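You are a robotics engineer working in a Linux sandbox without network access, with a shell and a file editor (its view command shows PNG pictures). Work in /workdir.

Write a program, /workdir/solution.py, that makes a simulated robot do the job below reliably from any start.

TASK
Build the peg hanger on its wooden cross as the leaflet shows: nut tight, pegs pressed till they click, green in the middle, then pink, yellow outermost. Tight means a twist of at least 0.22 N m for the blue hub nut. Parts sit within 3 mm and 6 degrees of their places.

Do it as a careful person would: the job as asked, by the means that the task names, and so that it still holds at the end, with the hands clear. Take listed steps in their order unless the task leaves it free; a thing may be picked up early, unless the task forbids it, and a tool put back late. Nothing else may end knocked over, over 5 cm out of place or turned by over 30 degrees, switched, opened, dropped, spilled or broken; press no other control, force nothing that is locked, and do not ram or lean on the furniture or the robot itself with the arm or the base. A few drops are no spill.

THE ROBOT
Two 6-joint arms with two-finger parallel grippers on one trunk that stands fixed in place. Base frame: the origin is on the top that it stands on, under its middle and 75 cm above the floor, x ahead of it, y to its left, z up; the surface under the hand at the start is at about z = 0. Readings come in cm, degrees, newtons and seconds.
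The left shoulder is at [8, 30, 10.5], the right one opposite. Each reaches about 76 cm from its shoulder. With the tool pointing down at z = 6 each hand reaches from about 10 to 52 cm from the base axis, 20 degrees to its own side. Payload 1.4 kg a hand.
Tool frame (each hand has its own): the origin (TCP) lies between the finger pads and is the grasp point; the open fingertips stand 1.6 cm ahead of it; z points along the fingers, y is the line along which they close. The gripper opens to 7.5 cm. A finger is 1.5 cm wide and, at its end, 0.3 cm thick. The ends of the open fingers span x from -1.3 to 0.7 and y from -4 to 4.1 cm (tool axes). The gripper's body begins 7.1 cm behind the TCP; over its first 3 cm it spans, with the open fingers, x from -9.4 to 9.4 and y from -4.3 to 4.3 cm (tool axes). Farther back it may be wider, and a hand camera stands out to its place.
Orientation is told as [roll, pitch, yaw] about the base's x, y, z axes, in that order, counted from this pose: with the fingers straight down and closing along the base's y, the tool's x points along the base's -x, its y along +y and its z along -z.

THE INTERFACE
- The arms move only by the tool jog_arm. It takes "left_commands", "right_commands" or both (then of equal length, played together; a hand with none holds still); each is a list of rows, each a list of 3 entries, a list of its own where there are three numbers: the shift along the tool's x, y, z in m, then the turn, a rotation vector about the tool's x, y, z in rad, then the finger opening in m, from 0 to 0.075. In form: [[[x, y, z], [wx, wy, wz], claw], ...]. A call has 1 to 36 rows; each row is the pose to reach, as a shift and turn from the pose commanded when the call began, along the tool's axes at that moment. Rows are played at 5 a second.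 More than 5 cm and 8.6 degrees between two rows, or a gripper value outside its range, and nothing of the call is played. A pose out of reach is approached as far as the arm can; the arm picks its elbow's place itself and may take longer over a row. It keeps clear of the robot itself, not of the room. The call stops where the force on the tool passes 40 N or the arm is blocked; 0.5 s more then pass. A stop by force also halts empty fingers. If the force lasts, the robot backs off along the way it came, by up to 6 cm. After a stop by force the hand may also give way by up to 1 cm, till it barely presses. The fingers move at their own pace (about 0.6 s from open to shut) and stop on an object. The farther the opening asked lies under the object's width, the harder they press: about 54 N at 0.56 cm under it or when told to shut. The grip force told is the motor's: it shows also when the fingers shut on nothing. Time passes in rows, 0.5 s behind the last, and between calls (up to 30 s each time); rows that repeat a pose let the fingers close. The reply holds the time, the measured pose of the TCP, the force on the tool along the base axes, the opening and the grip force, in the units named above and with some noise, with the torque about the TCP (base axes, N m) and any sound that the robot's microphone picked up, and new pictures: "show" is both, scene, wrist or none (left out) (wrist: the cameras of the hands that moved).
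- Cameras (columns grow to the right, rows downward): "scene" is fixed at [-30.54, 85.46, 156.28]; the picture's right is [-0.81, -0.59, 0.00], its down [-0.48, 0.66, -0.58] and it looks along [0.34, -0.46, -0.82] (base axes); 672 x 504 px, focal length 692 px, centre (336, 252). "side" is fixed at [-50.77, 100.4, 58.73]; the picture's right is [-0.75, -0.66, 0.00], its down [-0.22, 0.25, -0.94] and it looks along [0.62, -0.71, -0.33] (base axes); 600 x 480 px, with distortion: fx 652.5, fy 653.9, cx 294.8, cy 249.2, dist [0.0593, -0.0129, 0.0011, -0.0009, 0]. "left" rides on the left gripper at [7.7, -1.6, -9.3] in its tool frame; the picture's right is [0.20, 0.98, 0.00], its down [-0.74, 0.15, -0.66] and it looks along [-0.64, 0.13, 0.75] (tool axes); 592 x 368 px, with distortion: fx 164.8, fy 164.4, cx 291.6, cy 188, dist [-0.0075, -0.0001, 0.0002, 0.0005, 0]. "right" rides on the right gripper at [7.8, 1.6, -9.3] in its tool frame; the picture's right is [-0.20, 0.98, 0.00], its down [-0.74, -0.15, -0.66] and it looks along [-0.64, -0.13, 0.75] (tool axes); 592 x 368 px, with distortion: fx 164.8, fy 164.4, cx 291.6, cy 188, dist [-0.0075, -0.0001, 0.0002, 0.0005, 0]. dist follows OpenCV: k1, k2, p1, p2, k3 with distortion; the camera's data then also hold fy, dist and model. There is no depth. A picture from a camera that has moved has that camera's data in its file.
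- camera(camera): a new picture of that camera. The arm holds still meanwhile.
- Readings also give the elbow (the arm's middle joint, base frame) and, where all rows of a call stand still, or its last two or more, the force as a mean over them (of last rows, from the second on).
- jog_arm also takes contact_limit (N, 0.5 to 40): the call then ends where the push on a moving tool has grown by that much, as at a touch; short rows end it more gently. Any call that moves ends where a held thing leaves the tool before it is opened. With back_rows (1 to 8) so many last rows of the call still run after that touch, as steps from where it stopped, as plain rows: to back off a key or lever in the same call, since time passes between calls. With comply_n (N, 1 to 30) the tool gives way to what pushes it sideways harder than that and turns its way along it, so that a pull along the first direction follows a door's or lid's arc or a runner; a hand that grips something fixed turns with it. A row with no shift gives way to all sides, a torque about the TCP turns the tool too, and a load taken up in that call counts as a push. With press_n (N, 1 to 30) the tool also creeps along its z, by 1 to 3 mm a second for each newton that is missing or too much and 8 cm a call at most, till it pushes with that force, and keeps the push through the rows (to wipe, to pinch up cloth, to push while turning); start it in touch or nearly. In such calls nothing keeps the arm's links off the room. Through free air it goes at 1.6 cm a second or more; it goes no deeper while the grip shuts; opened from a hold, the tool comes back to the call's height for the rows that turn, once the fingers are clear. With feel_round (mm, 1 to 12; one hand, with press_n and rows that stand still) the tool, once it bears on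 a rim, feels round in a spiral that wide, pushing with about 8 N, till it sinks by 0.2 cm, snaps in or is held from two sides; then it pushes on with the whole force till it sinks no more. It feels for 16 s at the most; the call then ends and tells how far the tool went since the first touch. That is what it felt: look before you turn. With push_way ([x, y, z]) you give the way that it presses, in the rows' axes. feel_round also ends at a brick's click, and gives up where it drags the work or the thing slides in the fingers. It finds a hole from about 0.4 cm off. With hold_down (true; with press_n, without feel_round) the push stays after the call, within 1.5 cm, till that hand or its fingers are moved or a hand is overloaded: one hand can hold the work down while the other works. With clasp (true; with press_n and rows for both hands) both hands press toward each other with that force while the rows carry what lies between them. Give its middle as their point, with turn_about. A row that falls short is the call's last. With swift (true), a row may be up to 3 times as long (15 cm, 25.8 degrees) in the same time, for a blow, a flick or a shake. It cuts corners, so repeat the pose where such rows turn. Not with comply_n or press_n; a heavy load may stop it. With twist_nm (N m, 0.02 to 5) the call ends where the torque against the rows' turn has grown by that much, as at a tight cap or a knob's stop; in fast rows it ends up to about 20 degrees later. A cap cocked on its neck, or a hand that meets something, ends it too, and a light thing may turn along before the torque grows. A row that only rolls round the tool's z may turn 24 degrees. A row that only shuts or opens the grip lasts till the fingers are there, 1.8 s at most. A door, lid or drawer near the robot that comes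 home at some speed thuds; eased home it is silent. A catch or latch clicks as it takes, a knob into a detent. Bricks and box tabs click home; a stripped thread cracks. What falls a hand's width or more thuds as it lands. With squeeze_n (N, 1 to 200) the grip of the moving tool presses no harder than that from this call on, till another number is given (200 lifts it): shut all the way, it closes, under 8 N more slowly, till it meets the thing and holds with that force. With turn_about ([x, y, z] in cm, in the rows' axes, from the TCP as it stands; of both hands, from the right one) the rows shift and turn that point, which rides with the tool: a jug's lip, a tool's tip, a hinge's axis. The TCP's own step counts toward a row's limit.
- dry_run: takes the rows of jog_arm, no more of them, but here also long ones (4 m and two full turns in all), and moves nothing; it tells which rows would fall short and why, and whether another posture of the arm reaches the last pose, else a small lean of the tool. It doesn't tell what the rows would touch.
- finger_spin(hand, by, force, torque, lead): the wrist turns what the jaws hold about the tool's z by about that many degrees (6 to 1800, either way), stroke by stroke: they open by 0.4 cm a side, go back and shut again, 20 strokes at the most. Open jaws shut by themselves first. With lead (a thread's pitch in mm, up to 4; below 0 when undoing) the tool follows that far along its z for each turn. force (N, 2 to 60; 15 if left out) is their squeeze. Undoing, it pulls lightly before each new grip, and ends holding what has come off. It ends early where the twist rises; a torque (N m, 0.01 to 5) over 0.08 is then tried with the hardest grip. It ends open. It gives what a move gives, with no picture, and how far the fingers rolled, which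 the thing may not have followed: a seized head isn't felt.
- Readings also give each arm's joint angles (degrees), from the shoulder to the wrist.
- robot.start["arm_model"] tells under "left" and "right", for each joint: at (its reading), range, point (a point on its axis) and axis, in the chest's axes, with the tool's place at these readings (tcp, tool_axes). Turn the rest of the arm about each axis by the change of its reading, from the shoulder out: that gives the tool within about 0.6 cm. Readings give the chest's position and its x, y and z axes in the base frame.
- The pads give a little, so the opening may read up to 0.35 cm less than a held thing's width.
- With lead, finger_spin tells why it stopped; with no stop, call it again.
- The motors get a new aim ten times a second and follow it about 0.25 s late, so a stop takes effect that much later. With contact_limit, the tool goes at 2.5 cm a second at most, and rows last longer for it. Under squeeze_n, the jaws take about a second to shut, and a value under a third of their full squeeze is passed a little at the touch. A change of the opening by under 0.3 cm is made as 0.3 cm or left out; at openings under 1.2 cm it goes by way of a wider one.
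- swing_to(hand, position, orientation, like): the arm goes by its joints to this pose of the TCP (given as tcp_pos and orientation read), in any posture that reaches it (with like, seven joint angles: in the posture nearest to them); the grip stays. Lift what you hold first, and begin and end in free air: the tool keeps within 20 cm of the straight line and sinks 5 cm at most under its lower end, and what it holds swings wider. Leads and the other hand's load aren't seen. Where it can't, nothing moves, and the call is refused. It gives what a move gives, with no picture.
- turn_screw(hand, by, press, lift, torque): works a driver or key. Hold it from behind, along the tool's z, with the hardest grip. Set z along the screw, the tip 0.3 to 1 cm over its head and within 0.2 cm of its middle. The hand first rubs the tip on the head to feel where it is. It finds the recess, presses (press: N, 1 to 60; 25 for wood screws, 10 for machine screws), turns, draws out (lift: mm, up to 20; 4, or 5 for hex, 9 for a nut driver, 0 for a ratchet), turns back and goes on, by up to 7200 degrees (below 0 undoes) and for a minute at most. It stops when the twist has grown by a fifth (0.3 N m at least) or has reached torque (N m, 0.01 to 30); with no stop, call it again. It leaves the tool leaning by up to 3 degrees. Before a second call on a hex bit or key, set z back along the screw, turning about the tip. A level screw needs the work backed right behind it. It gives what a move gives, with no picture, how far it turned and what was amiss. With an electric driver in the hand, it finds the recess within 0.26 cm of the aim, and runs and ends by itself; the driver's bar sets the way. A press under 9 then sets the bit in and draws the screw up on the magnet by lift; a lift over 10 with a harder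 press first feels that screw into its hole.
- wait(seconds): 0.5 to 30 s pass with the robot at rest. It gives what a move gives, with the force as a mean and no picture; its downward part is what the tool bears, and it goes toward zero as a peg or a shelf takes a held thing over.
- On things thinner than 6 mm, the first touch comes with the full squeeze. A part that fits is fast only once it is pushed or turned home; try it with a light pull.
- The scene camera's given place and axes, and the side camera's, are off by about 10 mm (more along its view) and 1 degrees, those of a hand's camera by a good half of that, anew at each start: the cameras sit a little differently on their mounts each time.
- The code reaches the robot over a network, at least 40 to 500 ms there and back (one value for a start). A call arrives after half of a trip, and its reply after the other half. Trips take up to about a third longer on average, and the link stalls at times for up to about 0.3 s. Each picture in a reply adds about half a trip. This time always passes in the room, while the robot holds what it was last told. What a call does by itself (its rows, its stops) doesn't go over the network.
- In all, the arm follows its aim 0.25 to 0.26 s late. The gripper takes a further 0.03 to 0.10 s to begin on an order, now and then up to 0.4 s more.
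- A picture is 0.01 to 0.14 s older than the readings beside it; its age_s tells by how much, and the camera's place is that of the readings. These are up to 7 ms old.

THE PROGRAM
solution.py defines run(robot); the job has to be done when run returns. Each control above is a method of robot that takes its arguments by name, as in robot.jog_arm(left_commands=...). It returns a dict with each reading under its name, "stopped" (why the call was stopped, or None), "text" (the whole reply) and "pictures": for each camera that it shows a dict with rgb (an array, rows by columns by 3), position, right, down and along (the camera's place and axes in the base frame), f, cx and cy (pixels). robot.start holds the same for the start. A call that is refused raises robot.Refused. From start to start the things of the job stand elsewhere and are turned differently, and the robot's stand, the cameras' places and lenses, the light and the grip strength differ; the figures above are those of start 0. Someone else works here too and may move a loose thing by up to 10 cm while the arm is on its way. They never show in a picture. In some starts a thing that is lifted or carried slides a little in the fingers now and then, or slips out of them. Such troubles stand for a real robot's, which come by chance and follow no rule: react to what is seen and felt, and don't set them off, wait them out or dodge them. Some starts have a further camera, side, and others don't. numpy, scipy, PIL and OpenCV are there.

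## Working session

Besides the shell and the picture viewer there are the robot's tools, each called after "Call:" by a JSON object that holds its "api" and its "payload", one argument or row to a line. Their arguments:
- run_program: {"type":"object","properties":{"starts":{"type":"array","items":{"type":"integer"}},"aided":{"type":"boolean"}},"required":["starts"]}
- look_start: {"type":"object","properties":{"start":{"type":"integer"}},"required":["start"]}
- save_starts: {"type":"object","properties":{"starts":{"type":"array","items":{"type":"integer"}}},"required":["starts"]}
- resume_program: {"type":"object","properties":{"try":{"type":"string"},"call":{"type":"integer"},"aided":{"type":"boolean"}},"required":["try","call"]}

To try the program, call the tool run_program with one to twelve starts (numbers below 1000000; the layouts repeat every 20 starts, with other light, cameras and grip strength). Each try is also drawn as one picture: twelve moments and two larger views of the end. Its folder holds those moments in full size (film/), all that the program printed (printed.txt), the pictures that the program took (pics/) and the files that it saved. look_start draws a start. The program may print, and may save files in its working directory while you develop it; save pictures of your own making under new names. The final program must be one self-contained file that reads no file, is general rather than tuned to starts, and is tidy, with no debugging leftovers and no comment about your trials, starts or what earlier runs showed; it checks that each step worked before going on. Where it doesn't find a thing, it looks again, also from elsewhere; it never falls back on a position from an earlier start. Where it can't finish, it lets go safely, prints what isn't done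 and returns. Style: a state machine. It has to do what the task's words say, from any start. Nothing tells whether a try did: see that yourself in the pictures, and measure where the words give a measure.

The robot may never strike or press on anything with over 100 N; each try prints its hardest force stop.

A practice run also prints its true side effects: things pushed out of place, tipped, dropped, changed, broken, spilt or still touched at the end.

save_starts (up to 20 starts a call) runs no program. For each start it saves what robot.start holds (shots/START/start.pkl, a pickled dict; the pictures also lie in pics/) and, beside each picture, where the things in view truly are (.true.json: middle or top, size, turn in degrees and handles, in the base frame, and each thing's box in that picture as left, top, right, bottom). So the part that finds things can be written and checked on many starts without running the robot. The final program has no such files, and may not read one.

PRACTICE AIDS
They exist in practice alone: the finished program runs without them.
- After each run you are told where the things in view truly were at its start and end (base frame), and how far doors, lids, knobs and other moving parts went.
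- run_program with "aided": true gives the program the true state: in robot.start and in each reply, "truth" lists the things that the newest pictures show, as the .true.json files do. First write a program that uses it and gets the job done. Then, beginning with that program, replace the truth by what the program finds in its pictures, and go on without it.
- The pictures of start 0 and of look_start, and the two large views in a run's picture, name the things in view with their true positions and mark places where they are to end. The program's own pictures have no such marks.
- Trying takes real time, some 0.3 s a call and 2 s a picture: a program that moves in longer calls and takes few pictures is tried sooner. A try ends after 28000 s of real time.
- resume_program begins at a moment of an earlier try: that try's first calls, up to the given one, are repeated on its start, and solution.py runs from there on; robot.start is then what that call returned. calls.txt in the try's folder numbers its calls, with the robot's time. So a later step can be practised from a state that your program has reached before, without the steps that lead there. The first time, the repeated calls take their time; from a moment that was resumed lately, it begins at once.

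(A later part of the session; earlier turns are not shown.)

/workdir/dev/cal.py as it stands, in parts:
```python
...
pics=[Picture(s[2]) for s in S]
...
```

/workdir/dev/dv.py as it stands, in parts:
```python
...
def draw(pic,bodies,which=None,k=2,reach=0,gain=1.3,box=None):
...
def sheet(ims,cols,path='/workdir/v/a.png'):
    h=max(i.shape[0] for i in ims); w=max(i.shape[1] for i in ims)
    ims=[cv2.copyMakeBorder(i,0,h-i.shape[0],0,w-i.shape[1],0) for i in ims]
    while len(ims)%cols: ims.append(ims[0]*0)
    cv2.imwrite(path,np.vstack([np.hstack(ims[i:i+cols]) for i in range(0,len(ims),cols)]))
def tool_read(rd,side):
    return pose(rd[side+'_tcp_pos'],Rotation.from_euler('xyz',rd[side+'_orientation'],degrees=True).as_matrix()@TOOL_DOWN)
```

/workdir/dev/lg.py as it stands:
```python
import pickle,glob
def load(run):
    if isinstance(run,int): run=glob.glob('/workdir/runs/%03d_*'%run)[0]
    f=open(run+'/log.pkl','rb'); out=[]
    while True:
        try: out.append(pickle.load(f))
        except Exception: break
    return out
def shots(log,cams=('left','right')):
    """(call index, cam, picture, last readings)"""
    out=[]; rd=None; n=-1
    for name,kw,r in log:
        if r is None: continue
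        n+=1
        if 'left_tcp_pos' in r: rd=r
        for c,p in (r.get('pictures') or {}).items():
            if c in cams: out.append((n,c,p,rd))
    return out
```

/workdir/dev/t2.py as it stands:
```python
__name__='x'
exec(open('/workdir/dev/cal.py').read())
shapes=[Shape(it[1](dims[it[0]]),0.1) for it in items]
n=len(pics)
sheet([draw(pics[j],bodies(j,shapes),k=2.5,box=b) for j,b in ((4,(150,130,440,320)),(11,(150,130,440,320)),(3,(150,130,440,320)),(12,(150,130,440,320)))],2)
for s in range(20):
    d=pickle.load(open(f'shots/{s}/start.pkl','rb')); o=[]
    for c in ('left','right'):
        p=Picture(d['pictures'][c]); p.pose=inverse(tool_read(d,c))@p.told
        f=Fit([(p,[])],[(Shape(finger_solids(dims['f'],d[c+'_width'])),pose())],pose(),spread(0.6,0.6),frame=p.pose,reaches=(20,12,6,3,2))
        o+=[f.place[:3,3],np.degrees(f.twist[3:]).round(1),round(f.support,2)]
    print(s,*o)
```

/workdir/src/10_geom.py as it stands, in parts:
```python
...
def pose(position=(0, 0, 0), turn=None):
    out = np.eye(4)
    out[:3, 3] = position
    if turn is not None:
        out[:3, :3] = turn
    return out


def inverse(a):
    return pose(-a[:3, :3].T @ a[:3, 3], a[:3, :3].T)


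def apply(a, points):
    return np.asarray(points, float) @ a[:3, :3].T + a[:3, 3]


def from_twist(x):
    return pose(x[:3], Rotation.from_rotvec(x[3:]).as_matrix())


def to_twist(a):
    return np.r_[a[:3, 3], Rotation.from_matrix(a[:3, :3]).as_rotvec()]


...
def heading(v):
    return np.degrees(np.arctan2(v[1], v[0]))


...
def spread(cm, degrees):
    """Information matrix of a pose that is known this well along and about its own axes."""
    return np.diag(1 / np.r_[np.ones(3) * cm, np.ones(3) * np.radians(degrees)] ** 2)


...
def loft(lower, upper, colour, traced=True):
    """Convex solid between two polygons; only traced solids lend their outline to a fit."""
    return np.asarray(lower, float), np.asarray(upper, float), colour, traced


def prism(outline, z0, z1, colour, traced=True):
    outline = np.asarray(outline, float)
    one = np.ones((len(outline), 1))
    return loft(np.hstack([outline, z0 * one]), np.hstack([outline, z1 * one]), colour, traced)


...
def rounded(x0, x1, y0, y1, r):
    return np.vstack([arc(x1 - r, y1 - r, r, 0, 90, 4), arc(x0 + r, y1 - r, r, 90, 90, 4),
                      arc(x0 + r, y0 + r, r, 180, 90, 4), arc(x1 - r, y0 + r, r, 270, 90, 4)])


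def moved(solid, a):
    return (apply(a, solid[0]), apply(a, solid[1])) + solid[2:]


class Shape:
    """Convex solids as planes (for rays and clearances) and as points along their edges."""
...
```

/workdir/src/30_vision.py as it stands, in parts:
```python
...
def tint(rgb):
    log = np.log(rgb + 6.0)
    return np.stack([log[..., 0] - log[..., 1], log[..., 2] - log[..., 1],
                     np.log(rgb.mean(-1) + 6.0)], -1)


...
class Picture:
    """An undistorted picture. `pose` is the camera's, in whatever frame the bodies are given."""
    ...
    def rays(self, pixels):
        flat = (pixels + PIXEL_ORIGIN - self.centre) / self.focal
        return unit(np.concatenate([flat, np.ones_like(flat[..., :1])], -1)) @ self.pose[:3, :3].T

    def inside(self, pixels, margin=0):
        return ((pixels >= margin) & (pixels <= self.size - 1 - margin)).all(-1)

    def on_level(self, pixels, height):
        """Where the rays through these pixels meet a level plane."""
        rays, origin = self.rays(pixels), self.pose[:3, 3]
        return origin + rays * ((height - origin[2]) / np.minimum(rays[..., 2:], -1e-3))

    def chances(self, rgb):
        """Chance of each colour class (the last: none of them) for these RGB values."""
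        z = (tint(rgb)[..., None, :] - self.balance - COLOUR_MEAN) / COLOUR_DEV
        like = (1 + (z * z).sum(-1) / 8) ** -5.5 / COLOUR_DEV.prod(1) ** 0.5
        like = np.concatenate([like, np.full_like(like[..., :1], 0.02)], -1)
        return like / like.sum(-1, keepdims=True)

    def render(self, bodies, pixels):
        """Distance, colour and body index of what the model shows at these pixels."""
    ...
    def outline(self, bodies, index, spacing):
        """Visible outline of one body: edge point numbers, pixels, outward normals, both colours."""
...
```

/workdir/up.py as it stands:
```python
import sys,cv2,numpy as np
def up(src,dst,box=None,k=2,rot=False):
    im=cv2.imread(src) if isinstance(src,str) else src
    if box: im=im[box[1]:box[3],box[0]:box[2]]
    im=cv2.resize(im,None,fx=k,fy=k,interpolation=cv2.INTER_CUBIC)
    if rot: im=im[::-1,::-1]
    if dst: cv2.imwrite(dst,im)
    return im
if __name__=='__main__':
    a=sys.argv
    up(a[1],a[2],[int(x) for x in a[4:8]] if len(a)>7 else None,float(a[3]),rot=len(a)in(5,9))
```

View /workdir/v/a.png

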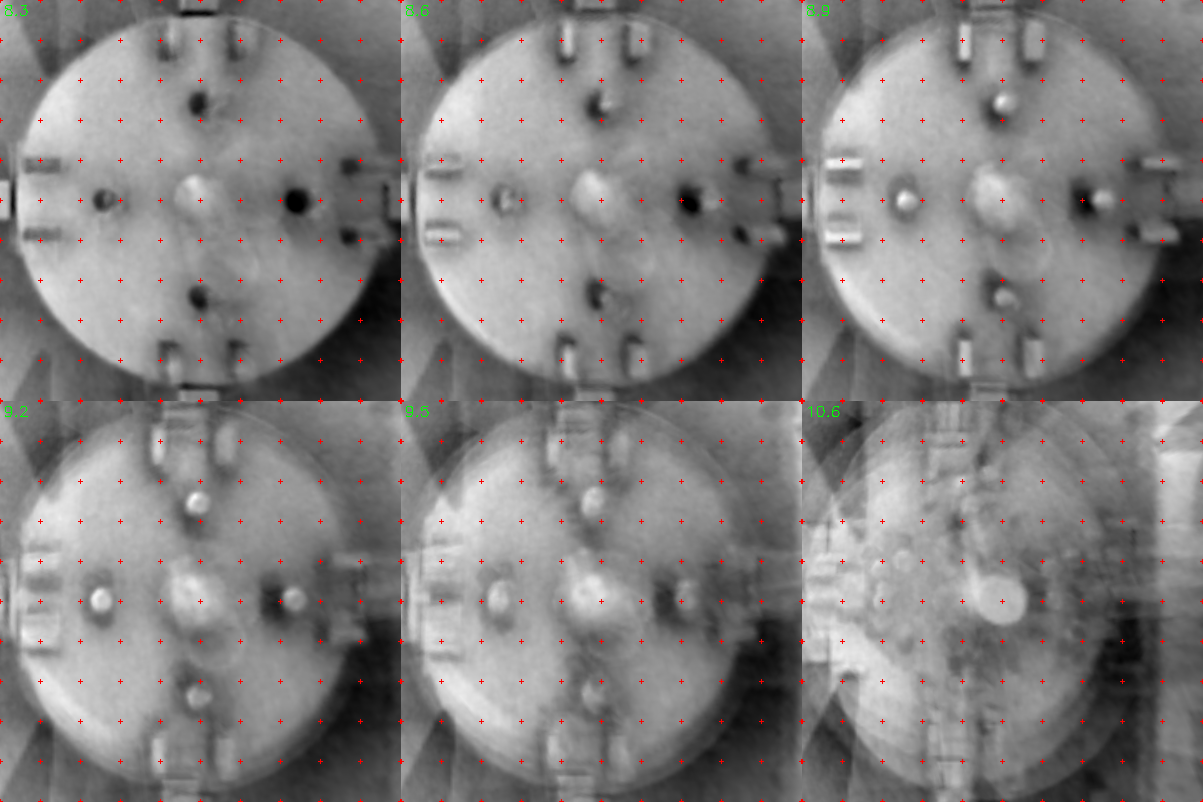

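View /workdir/v/b.png

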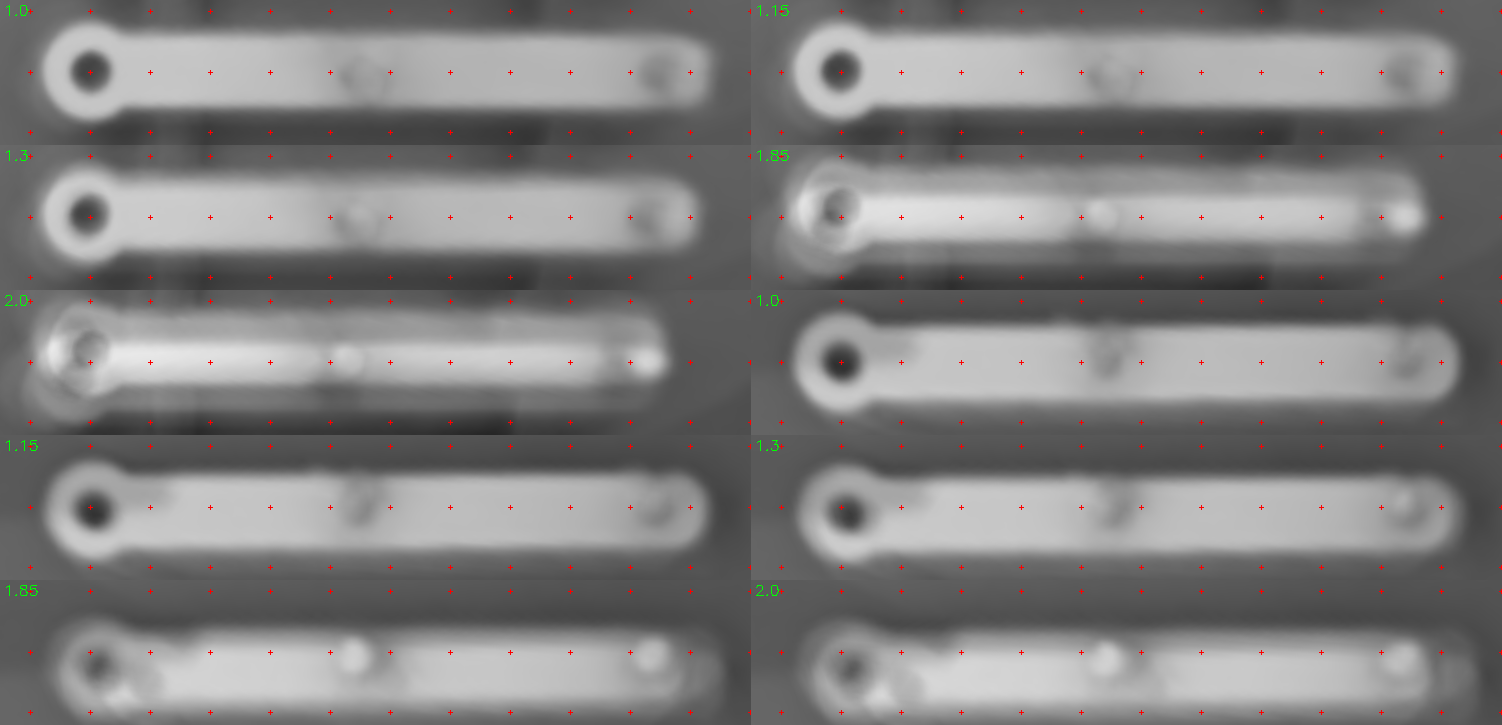

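```bash
cd /workdir
python3 - <<'E'
from up import up
import numpy as np,cv2
P='runs/002_start0/pics/'
a=[up(P+'006_right.png',None,(130,0,280,90),7,True),up(P+'008_right.png',None,(80,0,290,110),5,True)]
cv2.imwrite('v/a.png',cv2.convertScaleAbs(np.vstack(a),alpha=1.6))
E
```

```text
(no output)
```

View /workdir/v/a.png

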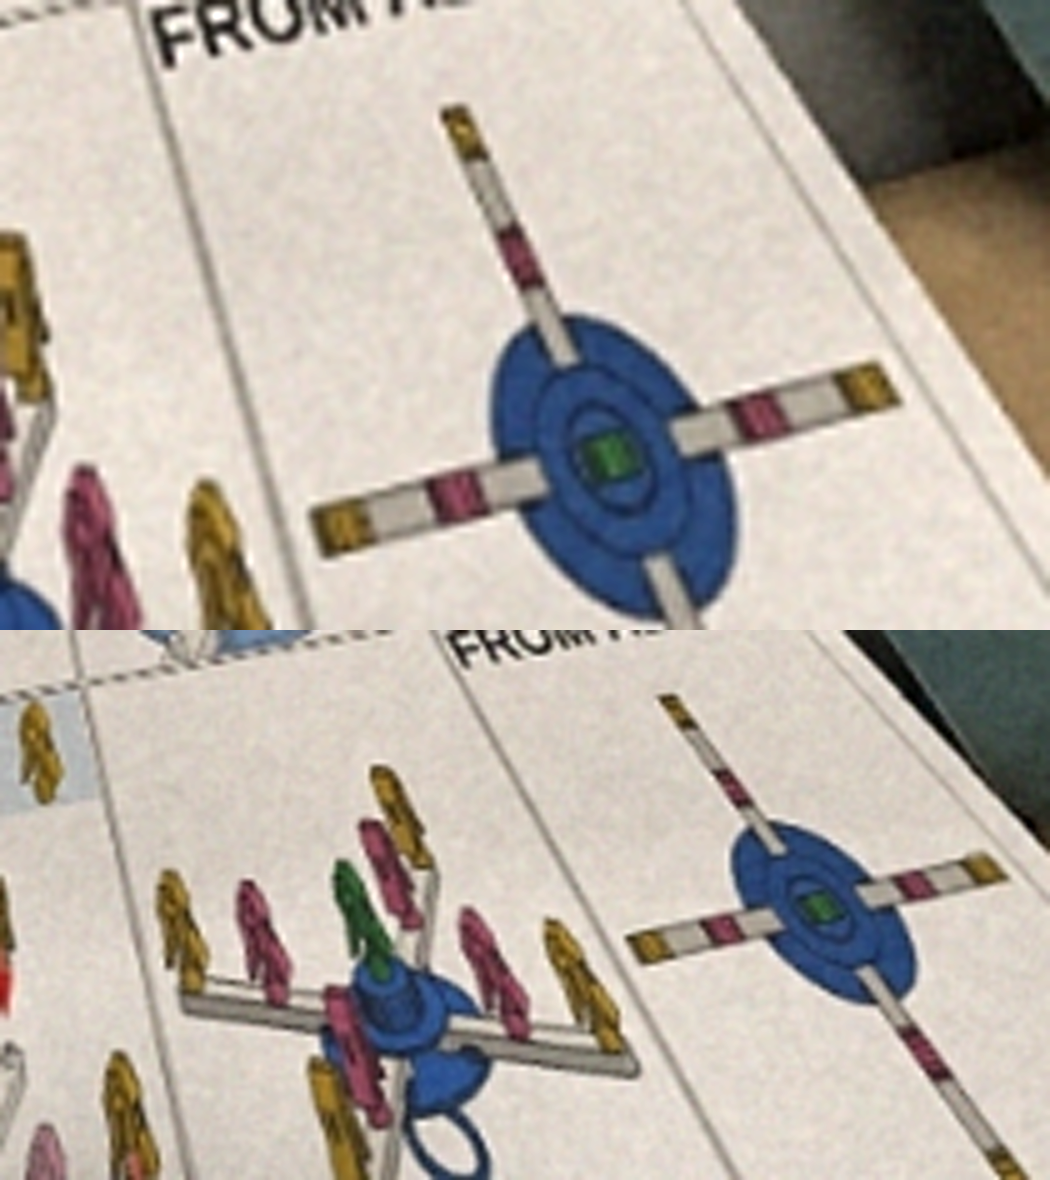

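```bash
cd /workdir; export OMP_NUM_THREADS=1
python3 - <<'E'
import re
s=open('dev/par.py').read()
s+='''
def finger_solids(d,w):
    g=type('g',(),d)
    sec=[(g.az,g.ax0,0.7,0,g.ay1),(0.7,g.ex0,0.7,0,g.ey1),(-0.5,g.bx0,0.7,g.by0,g.by1),(-3,g.cx0,0.75,g.cy0,g.cy1),(-5.0,g.dx0,0.8,g.dy0,g.dy1),(-6.1,-7.0,0.8,0.35,2.35)]
    s=[]
    for sg in (1,-1):
        r=[[(x0,sg*(w/2+y0),z),(x1,sg*(w/2+y0),z),(x1,sg*(w/2+y1),z),(x0,sg*(w/2+y1),z)] for z,x0,x1,y0,y1 in sec]
        s+=[loft(r[k],r[k+1],DARK,k<4) for k in range(5)]
    s.append(box(-9,0.8,-5,5,-12,-5.9,DARK,False))
    return s
'''
open('dev/par.py','w').write(s)
import pickle
dims,hand,pp,ip=pickle.load(open('dev/cal.pkl','rb'))
dims['f']=dict(ax0=-0.5,ay1=0.2,az=1.6,ex0=-1.2,ey1=0.35,bx0=-2.3,by0=0.0,by1=0.5,cx0=-4.6,cy0=0.2,cy1=1.46,dx0=-6.2,dy0=0.3,dy1=2.2)
pickle.dump((dims,hand,pp,ip),open('dev/cal.pkl','wb'))
E
python3 dev/cal.py 3 3 2.5 2.5| tail -3;  sed -i 's/^for s in range(20)/for s in range(0)/' dev/t2.py; python3 dev/t2.py
```

```text
n fr=2.90 fz=0.24 br=1.68 bz=1.92 sr=0.28 sz=3.00
f ax0=-0.48 ay1=0.20 az=1.60 ex0=-1.38 ey1=0.40 bx0=-2.31 by0=0.02 by1=0.54 cx0=-4.59 cy0=0.19 cy1=1.45 dx0=-6.19 dy0=0.28 dy1=2.27
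{'right': array([-1.03, -0.17,  0.37,  0.  ,  0.  , -0.  ]), 'left': array([-0.83,  0.11,  0.11,  0.  ,  0.  , -0.  ])}
```

View /workdir/v/a.png

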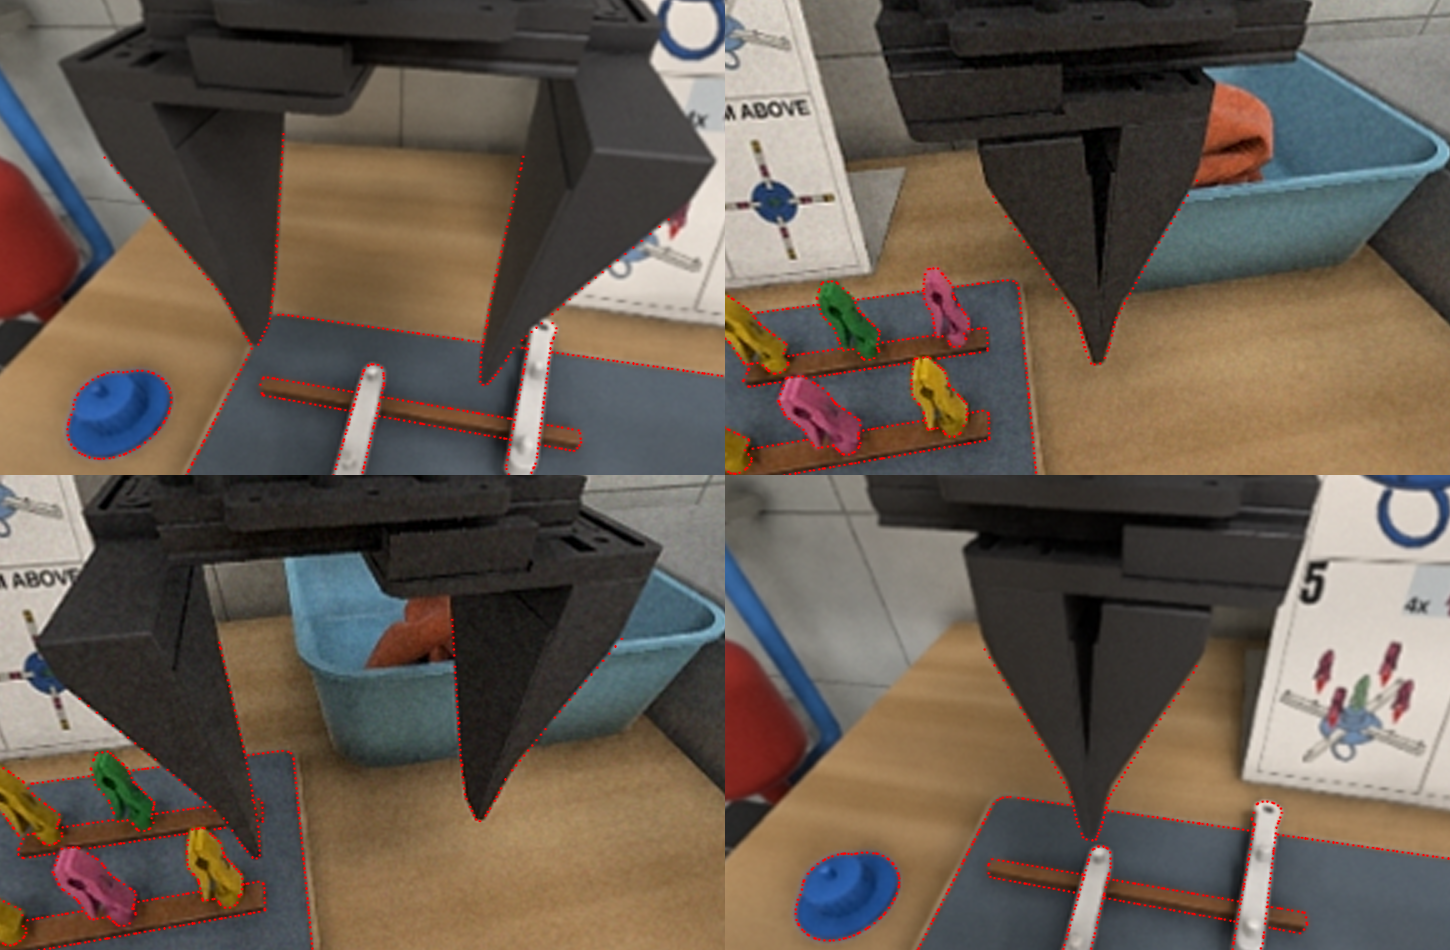

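```bash
cd /workdir; export OMP_NUM_THREADS=1; cat > dev/t5.py <<'E'
__name__='x'
exec(open('/workdir/dev/cal.py').read())
H=np.array([35,4,0])
print(pics[19].on_level(np.array([[146,172.7],[365.3,204]]),0)-H)
def P(n):
    d=json.load(open(f'runs/002_start0/pics/{n}_right.json')); d['rgb']=cv2.imread(f'runs/002_start0/pics/{n}_right.png')[...,::-1]; return Picture(d)
def tri(obs):
    A=np.zeros((3,3)); r=np.zeros(3)
    for p,px in obs:
        d=p.rays(np.array(px,float)); M=np.eye(3)-np.outer(d,d); A+=M; r+=M@p.pose[:3,3]
    return np.linalg.solve(A,r)
f=lambda x,y:(591.5-x/2,367.5-y/2)
print(tri([(P('006'),f(715,372)),(P('008'),f(788,1090-736))])-H, tri([(P('006'),f(312,442)),(P('008'),f(410,1135-736))])-H)
# table edges
p=pics[13]; g=lambda x,y:(591-x/1.4,367-y/1.4)
print(p.on_level(np.array([g(50,514),g(290,250),g(380,145),g(480,152)]),0)-H)
p=pics[29]; print(p.on_level(np.array([g(1400-829,730-515),g(1655-829,900-515)]),0)-H)
E
python3 dev/t5.py
```

```text
[[ 17.63 -23.97   0.  ]
 [ 16.65  17.92   0.  ]]
[ 34.04 -25.56  27.71] [34.11 16.55 28.71]
[[-23.22  50.87   0.  ]
 [  3.86  48.25   0.  ]
 [ 38.34  46.23   0.  ]
 [ 37.83  22.72   0.  ]]
[[  9.2  -56.13   0.  ]
 [-16.4  -64.37   0.  ]]
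```

```bash
cd /workdir; export OMP_NUM_THREADS=1
cat > src/15_models.py <<'E'
# ---------------------------------------------------------------------------
# The kit and its surroundings. The board's frame is the program's world:
# origin on the table under the hub, x toward the leaflet, z up.
# ---------------------------------------------------------------------------
MAT_TOP, RACK_TOP, HUB_TOP, PIN_RADIUS = 0.8, 1.4, 8.3, 2.4
BAR, ARM_STUDS = 1.2, {PINK: 4.4, YELLOW: 9.4}
NUT_BODY, NUT_TOP = 3.4, 2.2
PEG_THICKNESS = 1.3
QUARTERS = [pose(turn=rot(EZ, 90 * k)) for k in range(4)]
RACK_STUDS = [(x, y, RACK_TOP) for x in (-7.5, -0.5, 6.5) for y in (-31.0, -25.0, -19.0)]
UPRIGHT = pose(turn=rot(EX, 90))

RACKS_AND_RAILS = ([box(x - 0.87, x + 0.87, -33, -17, MAT_TOP, RACK_TOP, WOOD) for x in (-7.5, -0.5, 6.5)]
                   + [box(x - 0.35, x + 0.35, 16.05, 33.45, MAT_TOP, 1.72, WOOD) for x in (0, 7)])
FINS = [moved(box(4.7, 12.78, -0.48, 0.48, MAT_TOP, 8.27, WOOD), q) for q in QUARTERS]
LUGS = [moved(box(3.5, 4.4, side * 0.75, side * 1.05, HUB_TOP, 8.9, BLUE, False), q)
        for q in QUARTERS for side in (1, -1)]
LEAFLET = loft([(17, -24.7, 0), (36, -24.7, 0), (36, 17.7, 0), (17, 17.7, 0)],
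               [(34, -24.7, 29), (36, -24.7, 29), (36, 17.7, 29), (34, 17.7, 29)], OTHER, False)
BOARD = Shape([prism(rounded(-13.07, 13.07, -35.57, 35.57, 1.0), MAT_TOP - 0.01, MAT_TOP, MAT),
               prism(arc(0, 0, 4.6, n=36), 7.8, 8.35, BLUE), prism(arc(0, 0, 0.62, n=8), HUB_TOP, 10.6, BLUE)]
              + [moved(box(3.2, 4.68, -1.17, 1.17, MAT_TOP, 7.8, WOOD), q) for q in QUARTERS]
              + FINS + RACKS_AND_RAILS, 0.3)
ROOM = Shape([box(-28, 38, -58, 48, -1, 0, TABLE, False), LEAFLET])
FURNITURE = ([box(-60, 60, -90, 90, -5, 0, TABLE), box(38, 60, -90, 90, 0, 90, OTHER), LEAFLET,
              box(8, 38, -68.5, -37.2, 0, 11, OTHER), box(-13.5, 13.5, -36, 36, -1, MAT_TOP, MAT),
              prism(arc(0, 0, 4.7), 0, HUB_TOP, BLUE), prism(arc(0, 0, 0.7, n=6), HUB_TOP, 10.6, BLUE)]
             + FINS + LUGS + RACKS_AND_RAILS)

# An arm's frame lies under its eye, x along the bar; nut and peg stand on their origins.
ARM = Shape([prism(arc(0, 0, 0.78, n=16), 0.05, 1.17, WHITE),
             prism(np.vstack([[(0, 0.57), (0, -0.57)], arc(9.72, 0, 0.57, -90, 180, 7)]), 0.05, 1.17, WHITE)]
            + [prism(arc(x, 0, 0.27, n=8), 1.17, 2.0, WHITE) for x in ARM_STUDS.values()], 0.12)
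ARM_HULL = [box(-0.8, 0.8, -0.8, 0.8, 0, BAR, WHITE), box(0, 10.3, -0.6, 0.6, 0, BAR, WHITE)] + [
    box(x - 0.3, x + 0.3, -0.3, 0.3, BAR, 2.0, WHITE) for x in ARM_STUDS.values()]
NUT = Shape([prism(arc(0, 0, 2.9, n=28), 0, 0.25, BLUE), prism(arc(0, 0, 1.68, n=20), 0.25, 2.1, BLUE),
             prism(arc(0, 0, 0.28, n=8), 2.1, 3.0, BLUE)], 0.15)
NUT_HULL = [prism(arc(0, 0, 2.95), 0, 0.3, BLUE), prism(arc(0, 0, 1.75), 0.3, NUT_TOP, BLUE),
            box(-0.3, 0.3, -0.3, 0.3, NUT_TOP, 3.0, BLUE)]
PEG_HEAD = [(-0.35, 6.2), (-0.77, 4.82), (-0.65, 3.54), (0.65, 3.54), (0.77, 4.82), (0.35, 6.2)]
PEG_LEGS = [(0.65, 3.54), (1.09, 1.38), (-1.09, 1.38), (-0.65, 3.54)]
PEGS = {c: Shape([prism(arc(0, 0, 0.58), 0, 1.16, c)]
                 + [moved(prism(o, -0.64, 0.64, c), UPRIGHT) for o in (PEG_HEAD, PEG_LEGS)], 0.12)
        for c in (GREEN, PINK, YELLOW)}
PEG_HULL = [box(-0.6, 0.6, -0.6, 0.6, 0, 1.3, OTHER), box(-1.1, 1.1, -0.65, 0.65, 1.3, 3.5, OTHER),
            box(-0.8, 0.8, -0.65, 0.65, 3.5, 6.2, OTHER)]

# Cross-sections of a finger in the tool's frame: z, x from and to, y from and to beyond the pad.
FINGER = np.array([(1.6, -0.48, 0.7, 0, 0.2), (0.7, -1.38, 0.7, 0, 0.4), (-0.5, -2.31, 0.7, 0.02, 0.54),
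                   (-3.0, -4.59, 0.75, 0.19, 1.45), (-5.0, -6.19, 0.8, 0.28, 2.27),
                   (-6.1, -7.0, 0.8, 0.35, 2.35)])


def gripper_shape(width):
    solids = [box(-9, 0.8, -5.2, 5.2, -20, -5.9, DARK, False)]
    for side in (1, -1):
        rings = [[(x, side * (width / 2 + y), z) for x, y in ((x0, y0), (x1, y0), (x1, y1), (x0, y1))]
                 for z, x0, x1, y0, y1 in FINGER]
        solids += [loft(rings[k], rings[k + 1], DARK, k < 4) for k in range(5)]
    return Shape(solids, 0.1)


def gripper_balls(width):
    """Balls (x, y, z, radius in the tool's frame) that cover fingers, body and wrist."""
    balls = []
    for z in (1.5, 0.9, 0.2, -0.6, -1.5, -2.5, -3.7, -5.0):
        x0, x1, y0, y1 = (np.interp(-z, -FINGER[:, 0], FINGER[:, k]) for k in range(1, 5))
        r = (y1 - y0) / 2
        for x in np.linspace(x0 + r, x1 - r, 2 + int((x1 - x0) / (0.7 + 2 * r))):
            balls += [(x, side * (width / 2 + y0 + r), z, r) for side in (1, -1)]
    reach = max(3.4, width / 2 + 1.2)
    balls += [(x, y, -7.6, 1.7) for x in np.linspace(-7.8, -0.7, 4) for y in np.linspace(-reach, reach, 4)]
    balls += [(-CRANK, 0, z, 3.8) for z in (-11.0, -14.0, -17.0)]
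    return np.array(balls)
E
cat > src/20_kin.py <<'E'
# ---------------------------------------------------------------------------
# Kinematics of one arm, in the frame of its shoulder's swing axis
# ---------------------------------------------------------------------------
SHOULDER_OFFSET, UPPER_ARM, FOREARM, FOREARM_OFFSET = 2.0, 26.4, 24.5, 6.0
WRIST, HAND, CRANK = 7.39, 16.64, 4.41
JOINT_AXES = np.array([EZ, EY, EY, EY, -EX, EZ])
JOINT_OFFSETS = np.array([(0, 0, 0), (SHOULDER_OFFSET, 0, 0), (0, 0, UPPER_ARM),
                          (-FOREARM_OFFSET, 0, FOREARM), (0, 0, WRIST), (0, 0, 0)])
JOINT_LOW = np.array([-140, -80, 14, -86, -80, -115])
JOINT_HIGH = np.array([140, 110, 160, 87, 80, 115])


def joints_for(tools):
    """Joint angles (degrees) of one tool pose or of a stack of them; NaN where out of reach."""
    x, z = tools[..., :3, 0], tools[..., :3, 2]
    wrist = tools[..., :3, 3] - HAND * z - CRANK * x
    swing = np.arctan2(wrist[..., 1], wrist[..., 0])
    out = np.stack([np.cos(swing), np.sin(swing), 0 * swing], -1)
    pitch = np.arctan2((z * out).sum(-1), z[..., 2]) % (2 * np.pi)
    r = np.hypot(wrist[..., 0], wrist[..., 1]) - SHOULDER_OFFSET - WRIST * np.sin(pitch)
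    h = wrist[..., 2] - WRIST * np.cos(pitch)
    fore = np.hypot(FOREARM, FOREARM_OFFSET)
    cosine = (r * r + h * h - UPPER_ARM ** 2 - fore ** 2) / (2 * UPPER_ARM * fore)
    bend = np.where(np.abs(cosine) < 1, np.arccos(np.clip(cosine, -1, 1)), np.nan)
    shoulder = np.arctan2(r, h) - np.arctan2(fore * np.sin(bend), UPPER_ARM + fore * np.cos(bend))
    elbow = bend + np.arctan2(FOREARM_OFFSET, FOREARM)
    sideways = np.arcsin(np.clip((z * np.cross(EZ, out)).sum(-1), -1, 1))
    zero = np.cos(pitch)[..., None] * out - np.sin(pitch)[..., None] * EZ
    roll = np.arctan2((x * np.cross(z, zero)).sum(-1), (x * zero).sum(-1))
    return np.degrees(np.stack([swing, shoulder, elbow, pitch - shoulder - elbow, sideways, roll], -1))


def leeway(joints):
    """Degrees that the tightest joint has left; negative where a pose is out of reach."""
    return np.nan_to_num(np.minimum(joints - JOINT_LOW, JOINT_HIGH - joints).min(-1), nan=-99)


def chain(joints):
    """Frames of the six joints and of the tool, for one set of angles or for a stack."""
    frame, frames = np.eye(4), []
    for k in range(6):
        step = np.zeros(joints.shape[:-1] + (4, 4)) + pose(JOINT_OFFSETS[k])
        step[..., :3, :3] = Rotation.from_rotvec(joints[..., k, None] * JOINT_AXES[k], degrees=True).as_matrix()
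        frame = frame @ step
        frames.append(frame)
    return frames + [frame @ pose((CRANK, 0, HAND))]


def gravity_torques(joints):
    """About what each joint bears of the arm's own weight (N m)."""
    frames = chain(joints)
    at = np.stack([f[..., :3, 3] for f in frames], -2)
    weights = [(1, 0.12, (at[..., 1, :] + at[..., 2, :]) / 2), (2, 0.10, (at[..., 2, :] + at[..., 3, :]) / 2),
               (3, 0.085, at[..., 4, :]), (5, 0.07, at[..., 5, :] + 7 * frames[5][..., :3, 2])]
    return np.stack([sum(w * (np.cross(EZ, p - at[..., k, :]) * (frames[k][..., :3, :3] @ JOINT_AXES[k])).sum(-1)
                         for link, w, p in weights if link >= k) for k in range(6)], -1)


class Calibration:
    """Kalman filter for where the tool truly is, in the board's frame, at given joint readings.

    Its state: six joint offsets, six joint compliances, and small poses of base and tool.
    """
    DOUBT = np.r_[[1.5, 1.5, 1.5, 2.0, 2.5, 2.0], [0.0, 0.2, 0.3, 1.0, 3.0, 0.0],
                  [2.0, 2.0, 0.3], np.radians([0.7, 0.9, 3.0]), [0.15] * 3, np.radians([0.4] * 3)]
    PLAY = np.r_[[0.07] * 3, np.radians([0.15, 0.15, 0.25])]

    def __init__(self, base):
        self.origin = base
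        self.state, self.doubt = np.zeros(24), np.diag(self.DOUBT ** 2)

    def base(self, state=None):
        return self.origin @ from_twist((self.state if state is None else state)[12:18])

    def tool(self, joints, state=None):
        x = self.state if state is None else state
        return self.base(x) @ chain(joints + x[:6] + x[6:12] * gravity_torques(joints))[-1] @ from_twist(x[18:])

    def joints(self, tools):
        """The joint readings at which the tool has these true poses."""
        true = joints_for(inverse(self.base()) @ tools @ inverse(from_twist(self.state[18:]))) - self.state[:6]
        return true - self.state[6:12] * gravity_torques(np.nan_to_num(true))

    def _slope(self, joints):
        back = inverse(self.tool(joints))
        return np.array([to_twist(back @ self.tool(joints, self.state + d)) for d in np.eye(24) * 1e-4]).T * 1e4

    def info(self, joints, slack=1.0):
        slope = self._slope(joints)
        return np.linalg.inv(slope @ self.doubt @ slope.T + np.diag((slack * self.PLAY) ** 2))

    def learn(self, joints, seen, info):
        slope = self._slope(joints)
        noise = np.linalg.inv(info + spread(50, 500)) + np.diag(self.PLAY ** 2)
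        gain = self.doubt @ slope.T @ np.linalg.inv(slope @ self.doubt @ slope.T + noise)
        self.state = self.state + gain @ to_twist(inverse(self.tool(joints)) @ seen)
        self.doubt = self.doubt - gain @ slope @ self.doubt + np.diag((0.004 * self.DOUBT) ** 2)
E
cat > src/35_find.py <<'E'
# ---------------------------------------------------------------------------
# Vision: finding things without a close guess
# ---------------------------------------------------------------------------
def board_guesses(pictures, count=4):
    """Likely poses of the board in the robot's frame, from the colours around its outline."""
    marks = [((x, y, MAT_TOP), MAT) for x in np.linspace(-11.5, 11.5, 7) for y in np.linspace(-34, 34, 18)
             if abs(y) > 14 or abs(x) > 5]
    marks += [((x, y, 0), TABLE) for x in (-19, -15.5, 15.3) for y in np.linspace(-36, 36, 19)]
    marks += [((x, y, 0), TABLE) for x in np.linspace(-14, 6, 8) for y in (-42, -38, 38, 42)]
    marks += [((x, y, HUB_TOP), BLUE) for r in (1.5, 3.5) for x, y in arc(0, 0, r)]
    marks += [(apply(q, (r, 0, z)), WOOD) for q in QUARTERS for r in (6, 8.5, 11) for z in (3, 6.5)]
    points, colours = np.array([m[0] for m in marks], float), np.array([m[1] for m in marks])
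    grid = np.array(list(itertools.product(np.arange(20, 48, 1.25), np.arange(-22, 28, 1.25))))
    maps = [cv2.GaussianBlur(p.chances(p.rgb[::2, ::2]).astype(np.float32), None, 1.5) for p in pictures]
    scored = []
    for yaw in np.arange(-30, 31, 3):
        world = points @ rot(EZ, yaw).T + np.c_[grid, 0 * grid[:, 0]][:, None]
        score = np.zeros(len(grid))
        for picture, chance in zip(pictures, maps):
            pixels = picture.pixels(world)
            shown = picture.inside(pixels, 1)
            cell = np.where(shown[..., None], pixels / 2, 0).astype(int)
            here = chance[cell[..., 1], cell[..., 0]]
            right = np.take_along_axis(here, colours[None, :, None], 2)[..., 0]
            wrong = here[..., :WHITE].sum(2) - right
            score += (shown * (right - 1.5 * wrong)).sum(1)
        scored += [(s, x, y, yaw) for s, (x, y) in zip(score, grid)]
    guesses = []
    for _, x, y, yaw in sorted(scored, reverse=True)[:2000]:
        place = pose((x, y, 0), rot(EZ, yaw))
        if len(guesses) < count and all(max(np.divide(gap(place, g), (3, 7))) > 1 for g in guesses):
            guesses.append(place)
    return guesses
E
cat > dev/t6.py <<'E'
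exec(open('/workdir/dev/dv.py').read())
import time
HUB={0:(35,4),1:(30,9),2:(30,4),3:(35,9),4:(30,-1),5:(35,9),6:(30,-6),7:(35,-1),8:(35,4),9:(30,14),10:(35,4),11:(35,4),12:(35,14),13:(35,14),14:(30,4),15:(30,-6),16:(35,4),17:(35,4),18:(30,-1),19:(35,4)}
def truth_parts(s):
    seen={}
    for c in ['scene','left','right','side']:
        for x in json.load(open(f'shots/{s}/pics/000_{c}.true.json'))['things']:
            if 'size' in x: seen[(x['name'],tuple(x['centre']))]=x
    return list(seen.values())
if __name__=='__main__':
  st={}
  for s in range(20):
    d=pickle.load(open(f'shots/{s}/start.pkl','rb')); t=time.time()
    P={c:Picture(d['pictures'][c]) for c in ('left','right','scene')}
    G=board_guesses(list(P.values())); o=[G[0][:2,3]-HUB[s],round(heading(G[0][:,0])),round(time.time()-t,1)]
    for c in ('left','right'):
        p=P[c]; rd=tool_read(d,c); p.pose=inverse(rd)@p.told; g=gripper_shape(7.5)
        f=Fit([(p,[])],[(g,pose())],pose(),spread(0.6,0.6),frame=p.pose,reaches=(20,12,6,3,2))
        p.pose=inverse(f.place)@p.pose
        pegs=[(PEGS[k],pose(a,rot(EZ,90))) for a,k in zip(RACK_STUDS,[PINK,YELLOW,PINK,YELLOW,PINK,YELLOW,PINK,GREEN,YELLOW])]
        f=Fit([(p,[(g,pose())])],[(BOARD,pose()),(ROOM,pose())],inverse(rd)@G[0],spread(1.5,3),frame=pose(),reaches=(24,16,10,6,3,2))
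        tool=pose((*HUB[s],0))@inverse(f.place); e=to_twist(inverse(rd)@tool)
        o+=[round(f.support,2),f.hits,e[:3].round(1),np.degrees(e[3:]).round(1)]
        B=[(g,pose()),(BOARD,f.place),(ROOM,f.place)]+[(a,f.place@b) for a,b in pegs]
        for x in truth_parts(s):
            T=f.place@pose(np.array(x['centre'])-(*HUB[s],0),rot(EZ,x['yaw']))
            if x['tilt']==0 and 'arm' in x['name']: B.append((ARM,T@pose((-4.75,0,-1))))
            if x['tilt']==0 and 'nut' in x['name']: B.append((NUT,T@pose((0,0,-1.5))))
        px=np.stack(np.meshgrid(np.arange(0,592,2.),np.arange(0,260,2.)),-1)
        col=p.render(B,px.reshape(-1,2))[1].reshape(px.shape[:2]); tn=tint(cv2.blur(p.rgb,(2,2))[:260:2,::2])
        for k in range(9):
            m=ndimage.binary_erosion(col==k)
            if m.sum()>12: st.setdefault((s,c),{})[k]=tn[m]
    print(s,*o)
  pickle.dump(st,open('dev/st.pkl','wb'))
E
python3 dev/t6.py; python3 - <<'E'
import pickle,numpy as np
np.set_printoptions(precision=2,suppress=True)
st=pickle.load(open('/workdir/dev/st.pkl','rb'))
bal={k:(np.median(v[0],0)+np.median(v[1],0))/2 for k,v in st.items()}; m=np.mean(list(bal.values()),0)
print('balance sd',np.std(list(bal.values()),0))
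for c in range(9):
    a=[v[c]-(bal[k]-m) for k,v in st.items() if c in v]
    al=np.vstack([x[np.random.randint(len(x),size=300)] for x in a]); q=np.percentile(al,[5,16,50,84,95],axis=0)
    print(c,len(a),'med',q[2],'dev',(q[3]-q[1])/2,'p5',q[0],'p95',q[4],'between',np.std([np.median(x,0) for x in a],0))
E
```

```text
0 [-3.75 -1.  ] 3 3.5 0.52 166 [-7.4  0.6  1.1] [-3.6  0.9 -1.3] 0.87 407 [-0.   0.1 -0.3] [-0.2  0.  -1.2]
1 [1.25 1.5 ] 0 3.3 0.81 369 [-0.   0.2 -0.3] [0.5 2.8 1.2] 0.84 233 [ 0.2  0.1 -0.4] [0.8 0.7 0.3]
2 [-1.25  0.25] 0 3.4 0.87 341 [ 0.  -0.  -0.3] [ 0.8 -1.2  0.9] 0.86 282 [ 0.1  0.1 -0.5] [-0.9  0.   2.2]
3 [-1.25  1.5 ] 0 3.5 0.84 482 [ 0.   0.1 -0.2] [ 0.3  1.  -2.5] 0.33 116 [ 0.1 -2.6 -0.4] [-0.2  1.   1.9]
4 [ 3.75 -1.  ] -3 3.0 0.07 29 [7.1 1.2 0.7] [ 3.6 -3.2 -8.5] 0.86 349 [-0.   0.1 -0.3] [-0.9  4.3 -1.9]
5 [1.25 0.25] 0 3.3 0.71 408 [ 0.   0.1 -0.4] [0.9 0.4 2.8] 0.77 290 [-0.1  0.1 -0.2] [-0.2  3.1 -0.7]
6 [-1.25  0.25] 0 3.4 0.82 225 [ 0.1 -0.1 -0.4] [0.4 0.9 0.5] 0.8 334 [-0.   0.  -0.3] [-0.9  0.8 -3.2]
7 [0.   0.25] 3 3.4 0.91 438 [ 0.1 -0.1 -0.3] [ 0.8 -1.3  2.5] 0.87 417 [-0.1 -0.  -0.3] [ 2.2  1.4 -1.4]
8 [-5.   -2.25] 0 2.9 0.43 144 [-7.9  0.5  0.6] [1.  4.  4.7] 0.63 179 [-5.4  0.4 -1.6] [ 0.7 -3.4 -0.5]
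9 [3.75 0.25] 0 2.8 0.76 426 [ 0.   0.  -0.4] [-0.8  5.7  0.1] 0.3 105 [6.7 0.2 0.5] [-1.8  0.6  3.9]
10 [-2.5   0.25] 0 3.1 0.87 420 [ 0.   0.  -0.3] [-2.4 -0.4  0.8] 0.78 322 [ 0.   0.1 -0.3] [ 1.5 -2.3  1. ]
11 [ 0. -1.] 3 3.1 0.86 424 [ 0.  -0.1 -0.3] [-0.9 -1.2 -0.4] 0.86 376 [ 0.   0.1 -0.3] [ 0.9 -0.1  2.6]
12 [1.25 1.5 ] 0 3.4 0.83 536 [-0.  -0.  -0.2] [ 1.7 -2.6  4.2] 0.78 266 [-0.   0.1 -0.3] [ 1.7 -2.6 -2.4]
13 [0.  1.5] 0 3.1 0.81 349 [-0.7 -0.9  0. ] [4.  0.5 2.4] 0.75 228 [-0.   0.1 -0.2] [ 0.4 -1.5  0.5]
14 [1.25 0.25] 0 3.0 0.91 359 [ 0.   0.  -0.2] [1.  2.8 0.1] 0.88 261 [ 0.1 -0.  -0.3] [ 0.9 -4.6 -2.9]
15 [-1.25 -1.  ] 0 3.1 0.71 226 [ 0.1 -0.1 -0.3] [ 0.6  0.8 -2.9] 0.84 341 [-0.   0.2 -0.3] [-1.3 -2.3  2. ]
16 [0.   0.25] 3 2.7 0.55 275 [ 0.1 -0.1 -0.4] [ 2.5 -1.  -3.6] 0.84 356 [-0.   0.2 -0.3] [-2.   2.6  4.8]
17 [-1.25 -1.  ] 3 3.1 0.81 386 [ 0.1 -0.1 -0.3] [-1.  -3.9 -1.6] 0.83 353 [ 0.   0.2 -0.3] [ 0.1 -1.3  1.2]
18 [1.25 1.5 ] 0 3.2 0.88 301 [ 0.2 -0.  -0.3] [ 0.2 -0.3  1.7] 0.89 287 [ 0.1  0.  -0.3] [ 2.7 -1.2 -2. ]
19 [0.   2.75] -3 3.4 0.87 431 [ 0.   0.  -0.4] [-0.3  1.1 -0.7] 0.87 389 [-0.   0.  -0.4] [ 3.5  2.4 -2.2]
balance sd [0.03 0.04 0.12]
0 40 med [ 0.23 -0.39  4.72] dev [0.02 0.03 0.2 ] p5 [-0.07 -0.44  4.19] p95 [ 0.27 -0.07  4.92] between [0.01 0.01 0.05]
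1 40 med [-0.06  0.03  4.38] dev [0.02 0.01 0.16] p5 [-0.09 -0.06  3.65] p95 [0.03 0.05 4.57] between [0.01 0.01 0.05]
2 40 med [ 0.4  -0.46  4.18] dev [0.05 0.11 0.42] p5 [ 0.2  -0.59  3.35] p95 [ 0.47 -0.14  4.69] between [0.08 0.09 0.26]
3 8 med [-0.57  0.49  4.49] dev [0.13 0.04 0.29] p5 [-0.76 -0.38  3.75] p95 [0.23 0.58 4.84] between [0.27 0.29 0.16]
4 18 med [ 0.04 -0.07  4.99] dev [0.01 0.02 0.39] p5 [-0.07 -0.13  4.27] p95 [0.1  0.03 5.29] between [0.04 0.03 0.23]
5 20 med [0.73 0.21 4.52] dev [0.12 0.11 0.24] p5 [-0.06 -0.99  4.03] p95 [0.82 0.28 4.82] between [0.34 0.36 0.15]
6 21 med [ 0.26 -1.55  4.45] dev [0.03 0.48 0.25] p5 [ 0.2  -2.02  4.  ] p95 [ 0.34 -0.12  4.83] between [0.01 0.4  0.11]
7 20 med [-0.69 -0.72  4.06] dev [0.33 0.16 0.21] p5 [-0.86 -0.87  3.69] p95 [0.3  0.04 4.56] between [0.39 0.26 0.18]
8 40 med [ 0.08 -0.1   3.85] dev [0.03 0.04 0.21] p5 [ 0.04 -0.19  3.42] p95 [ 0.14 -0.05  4.13] between [0.01 0.02 0.07]
```

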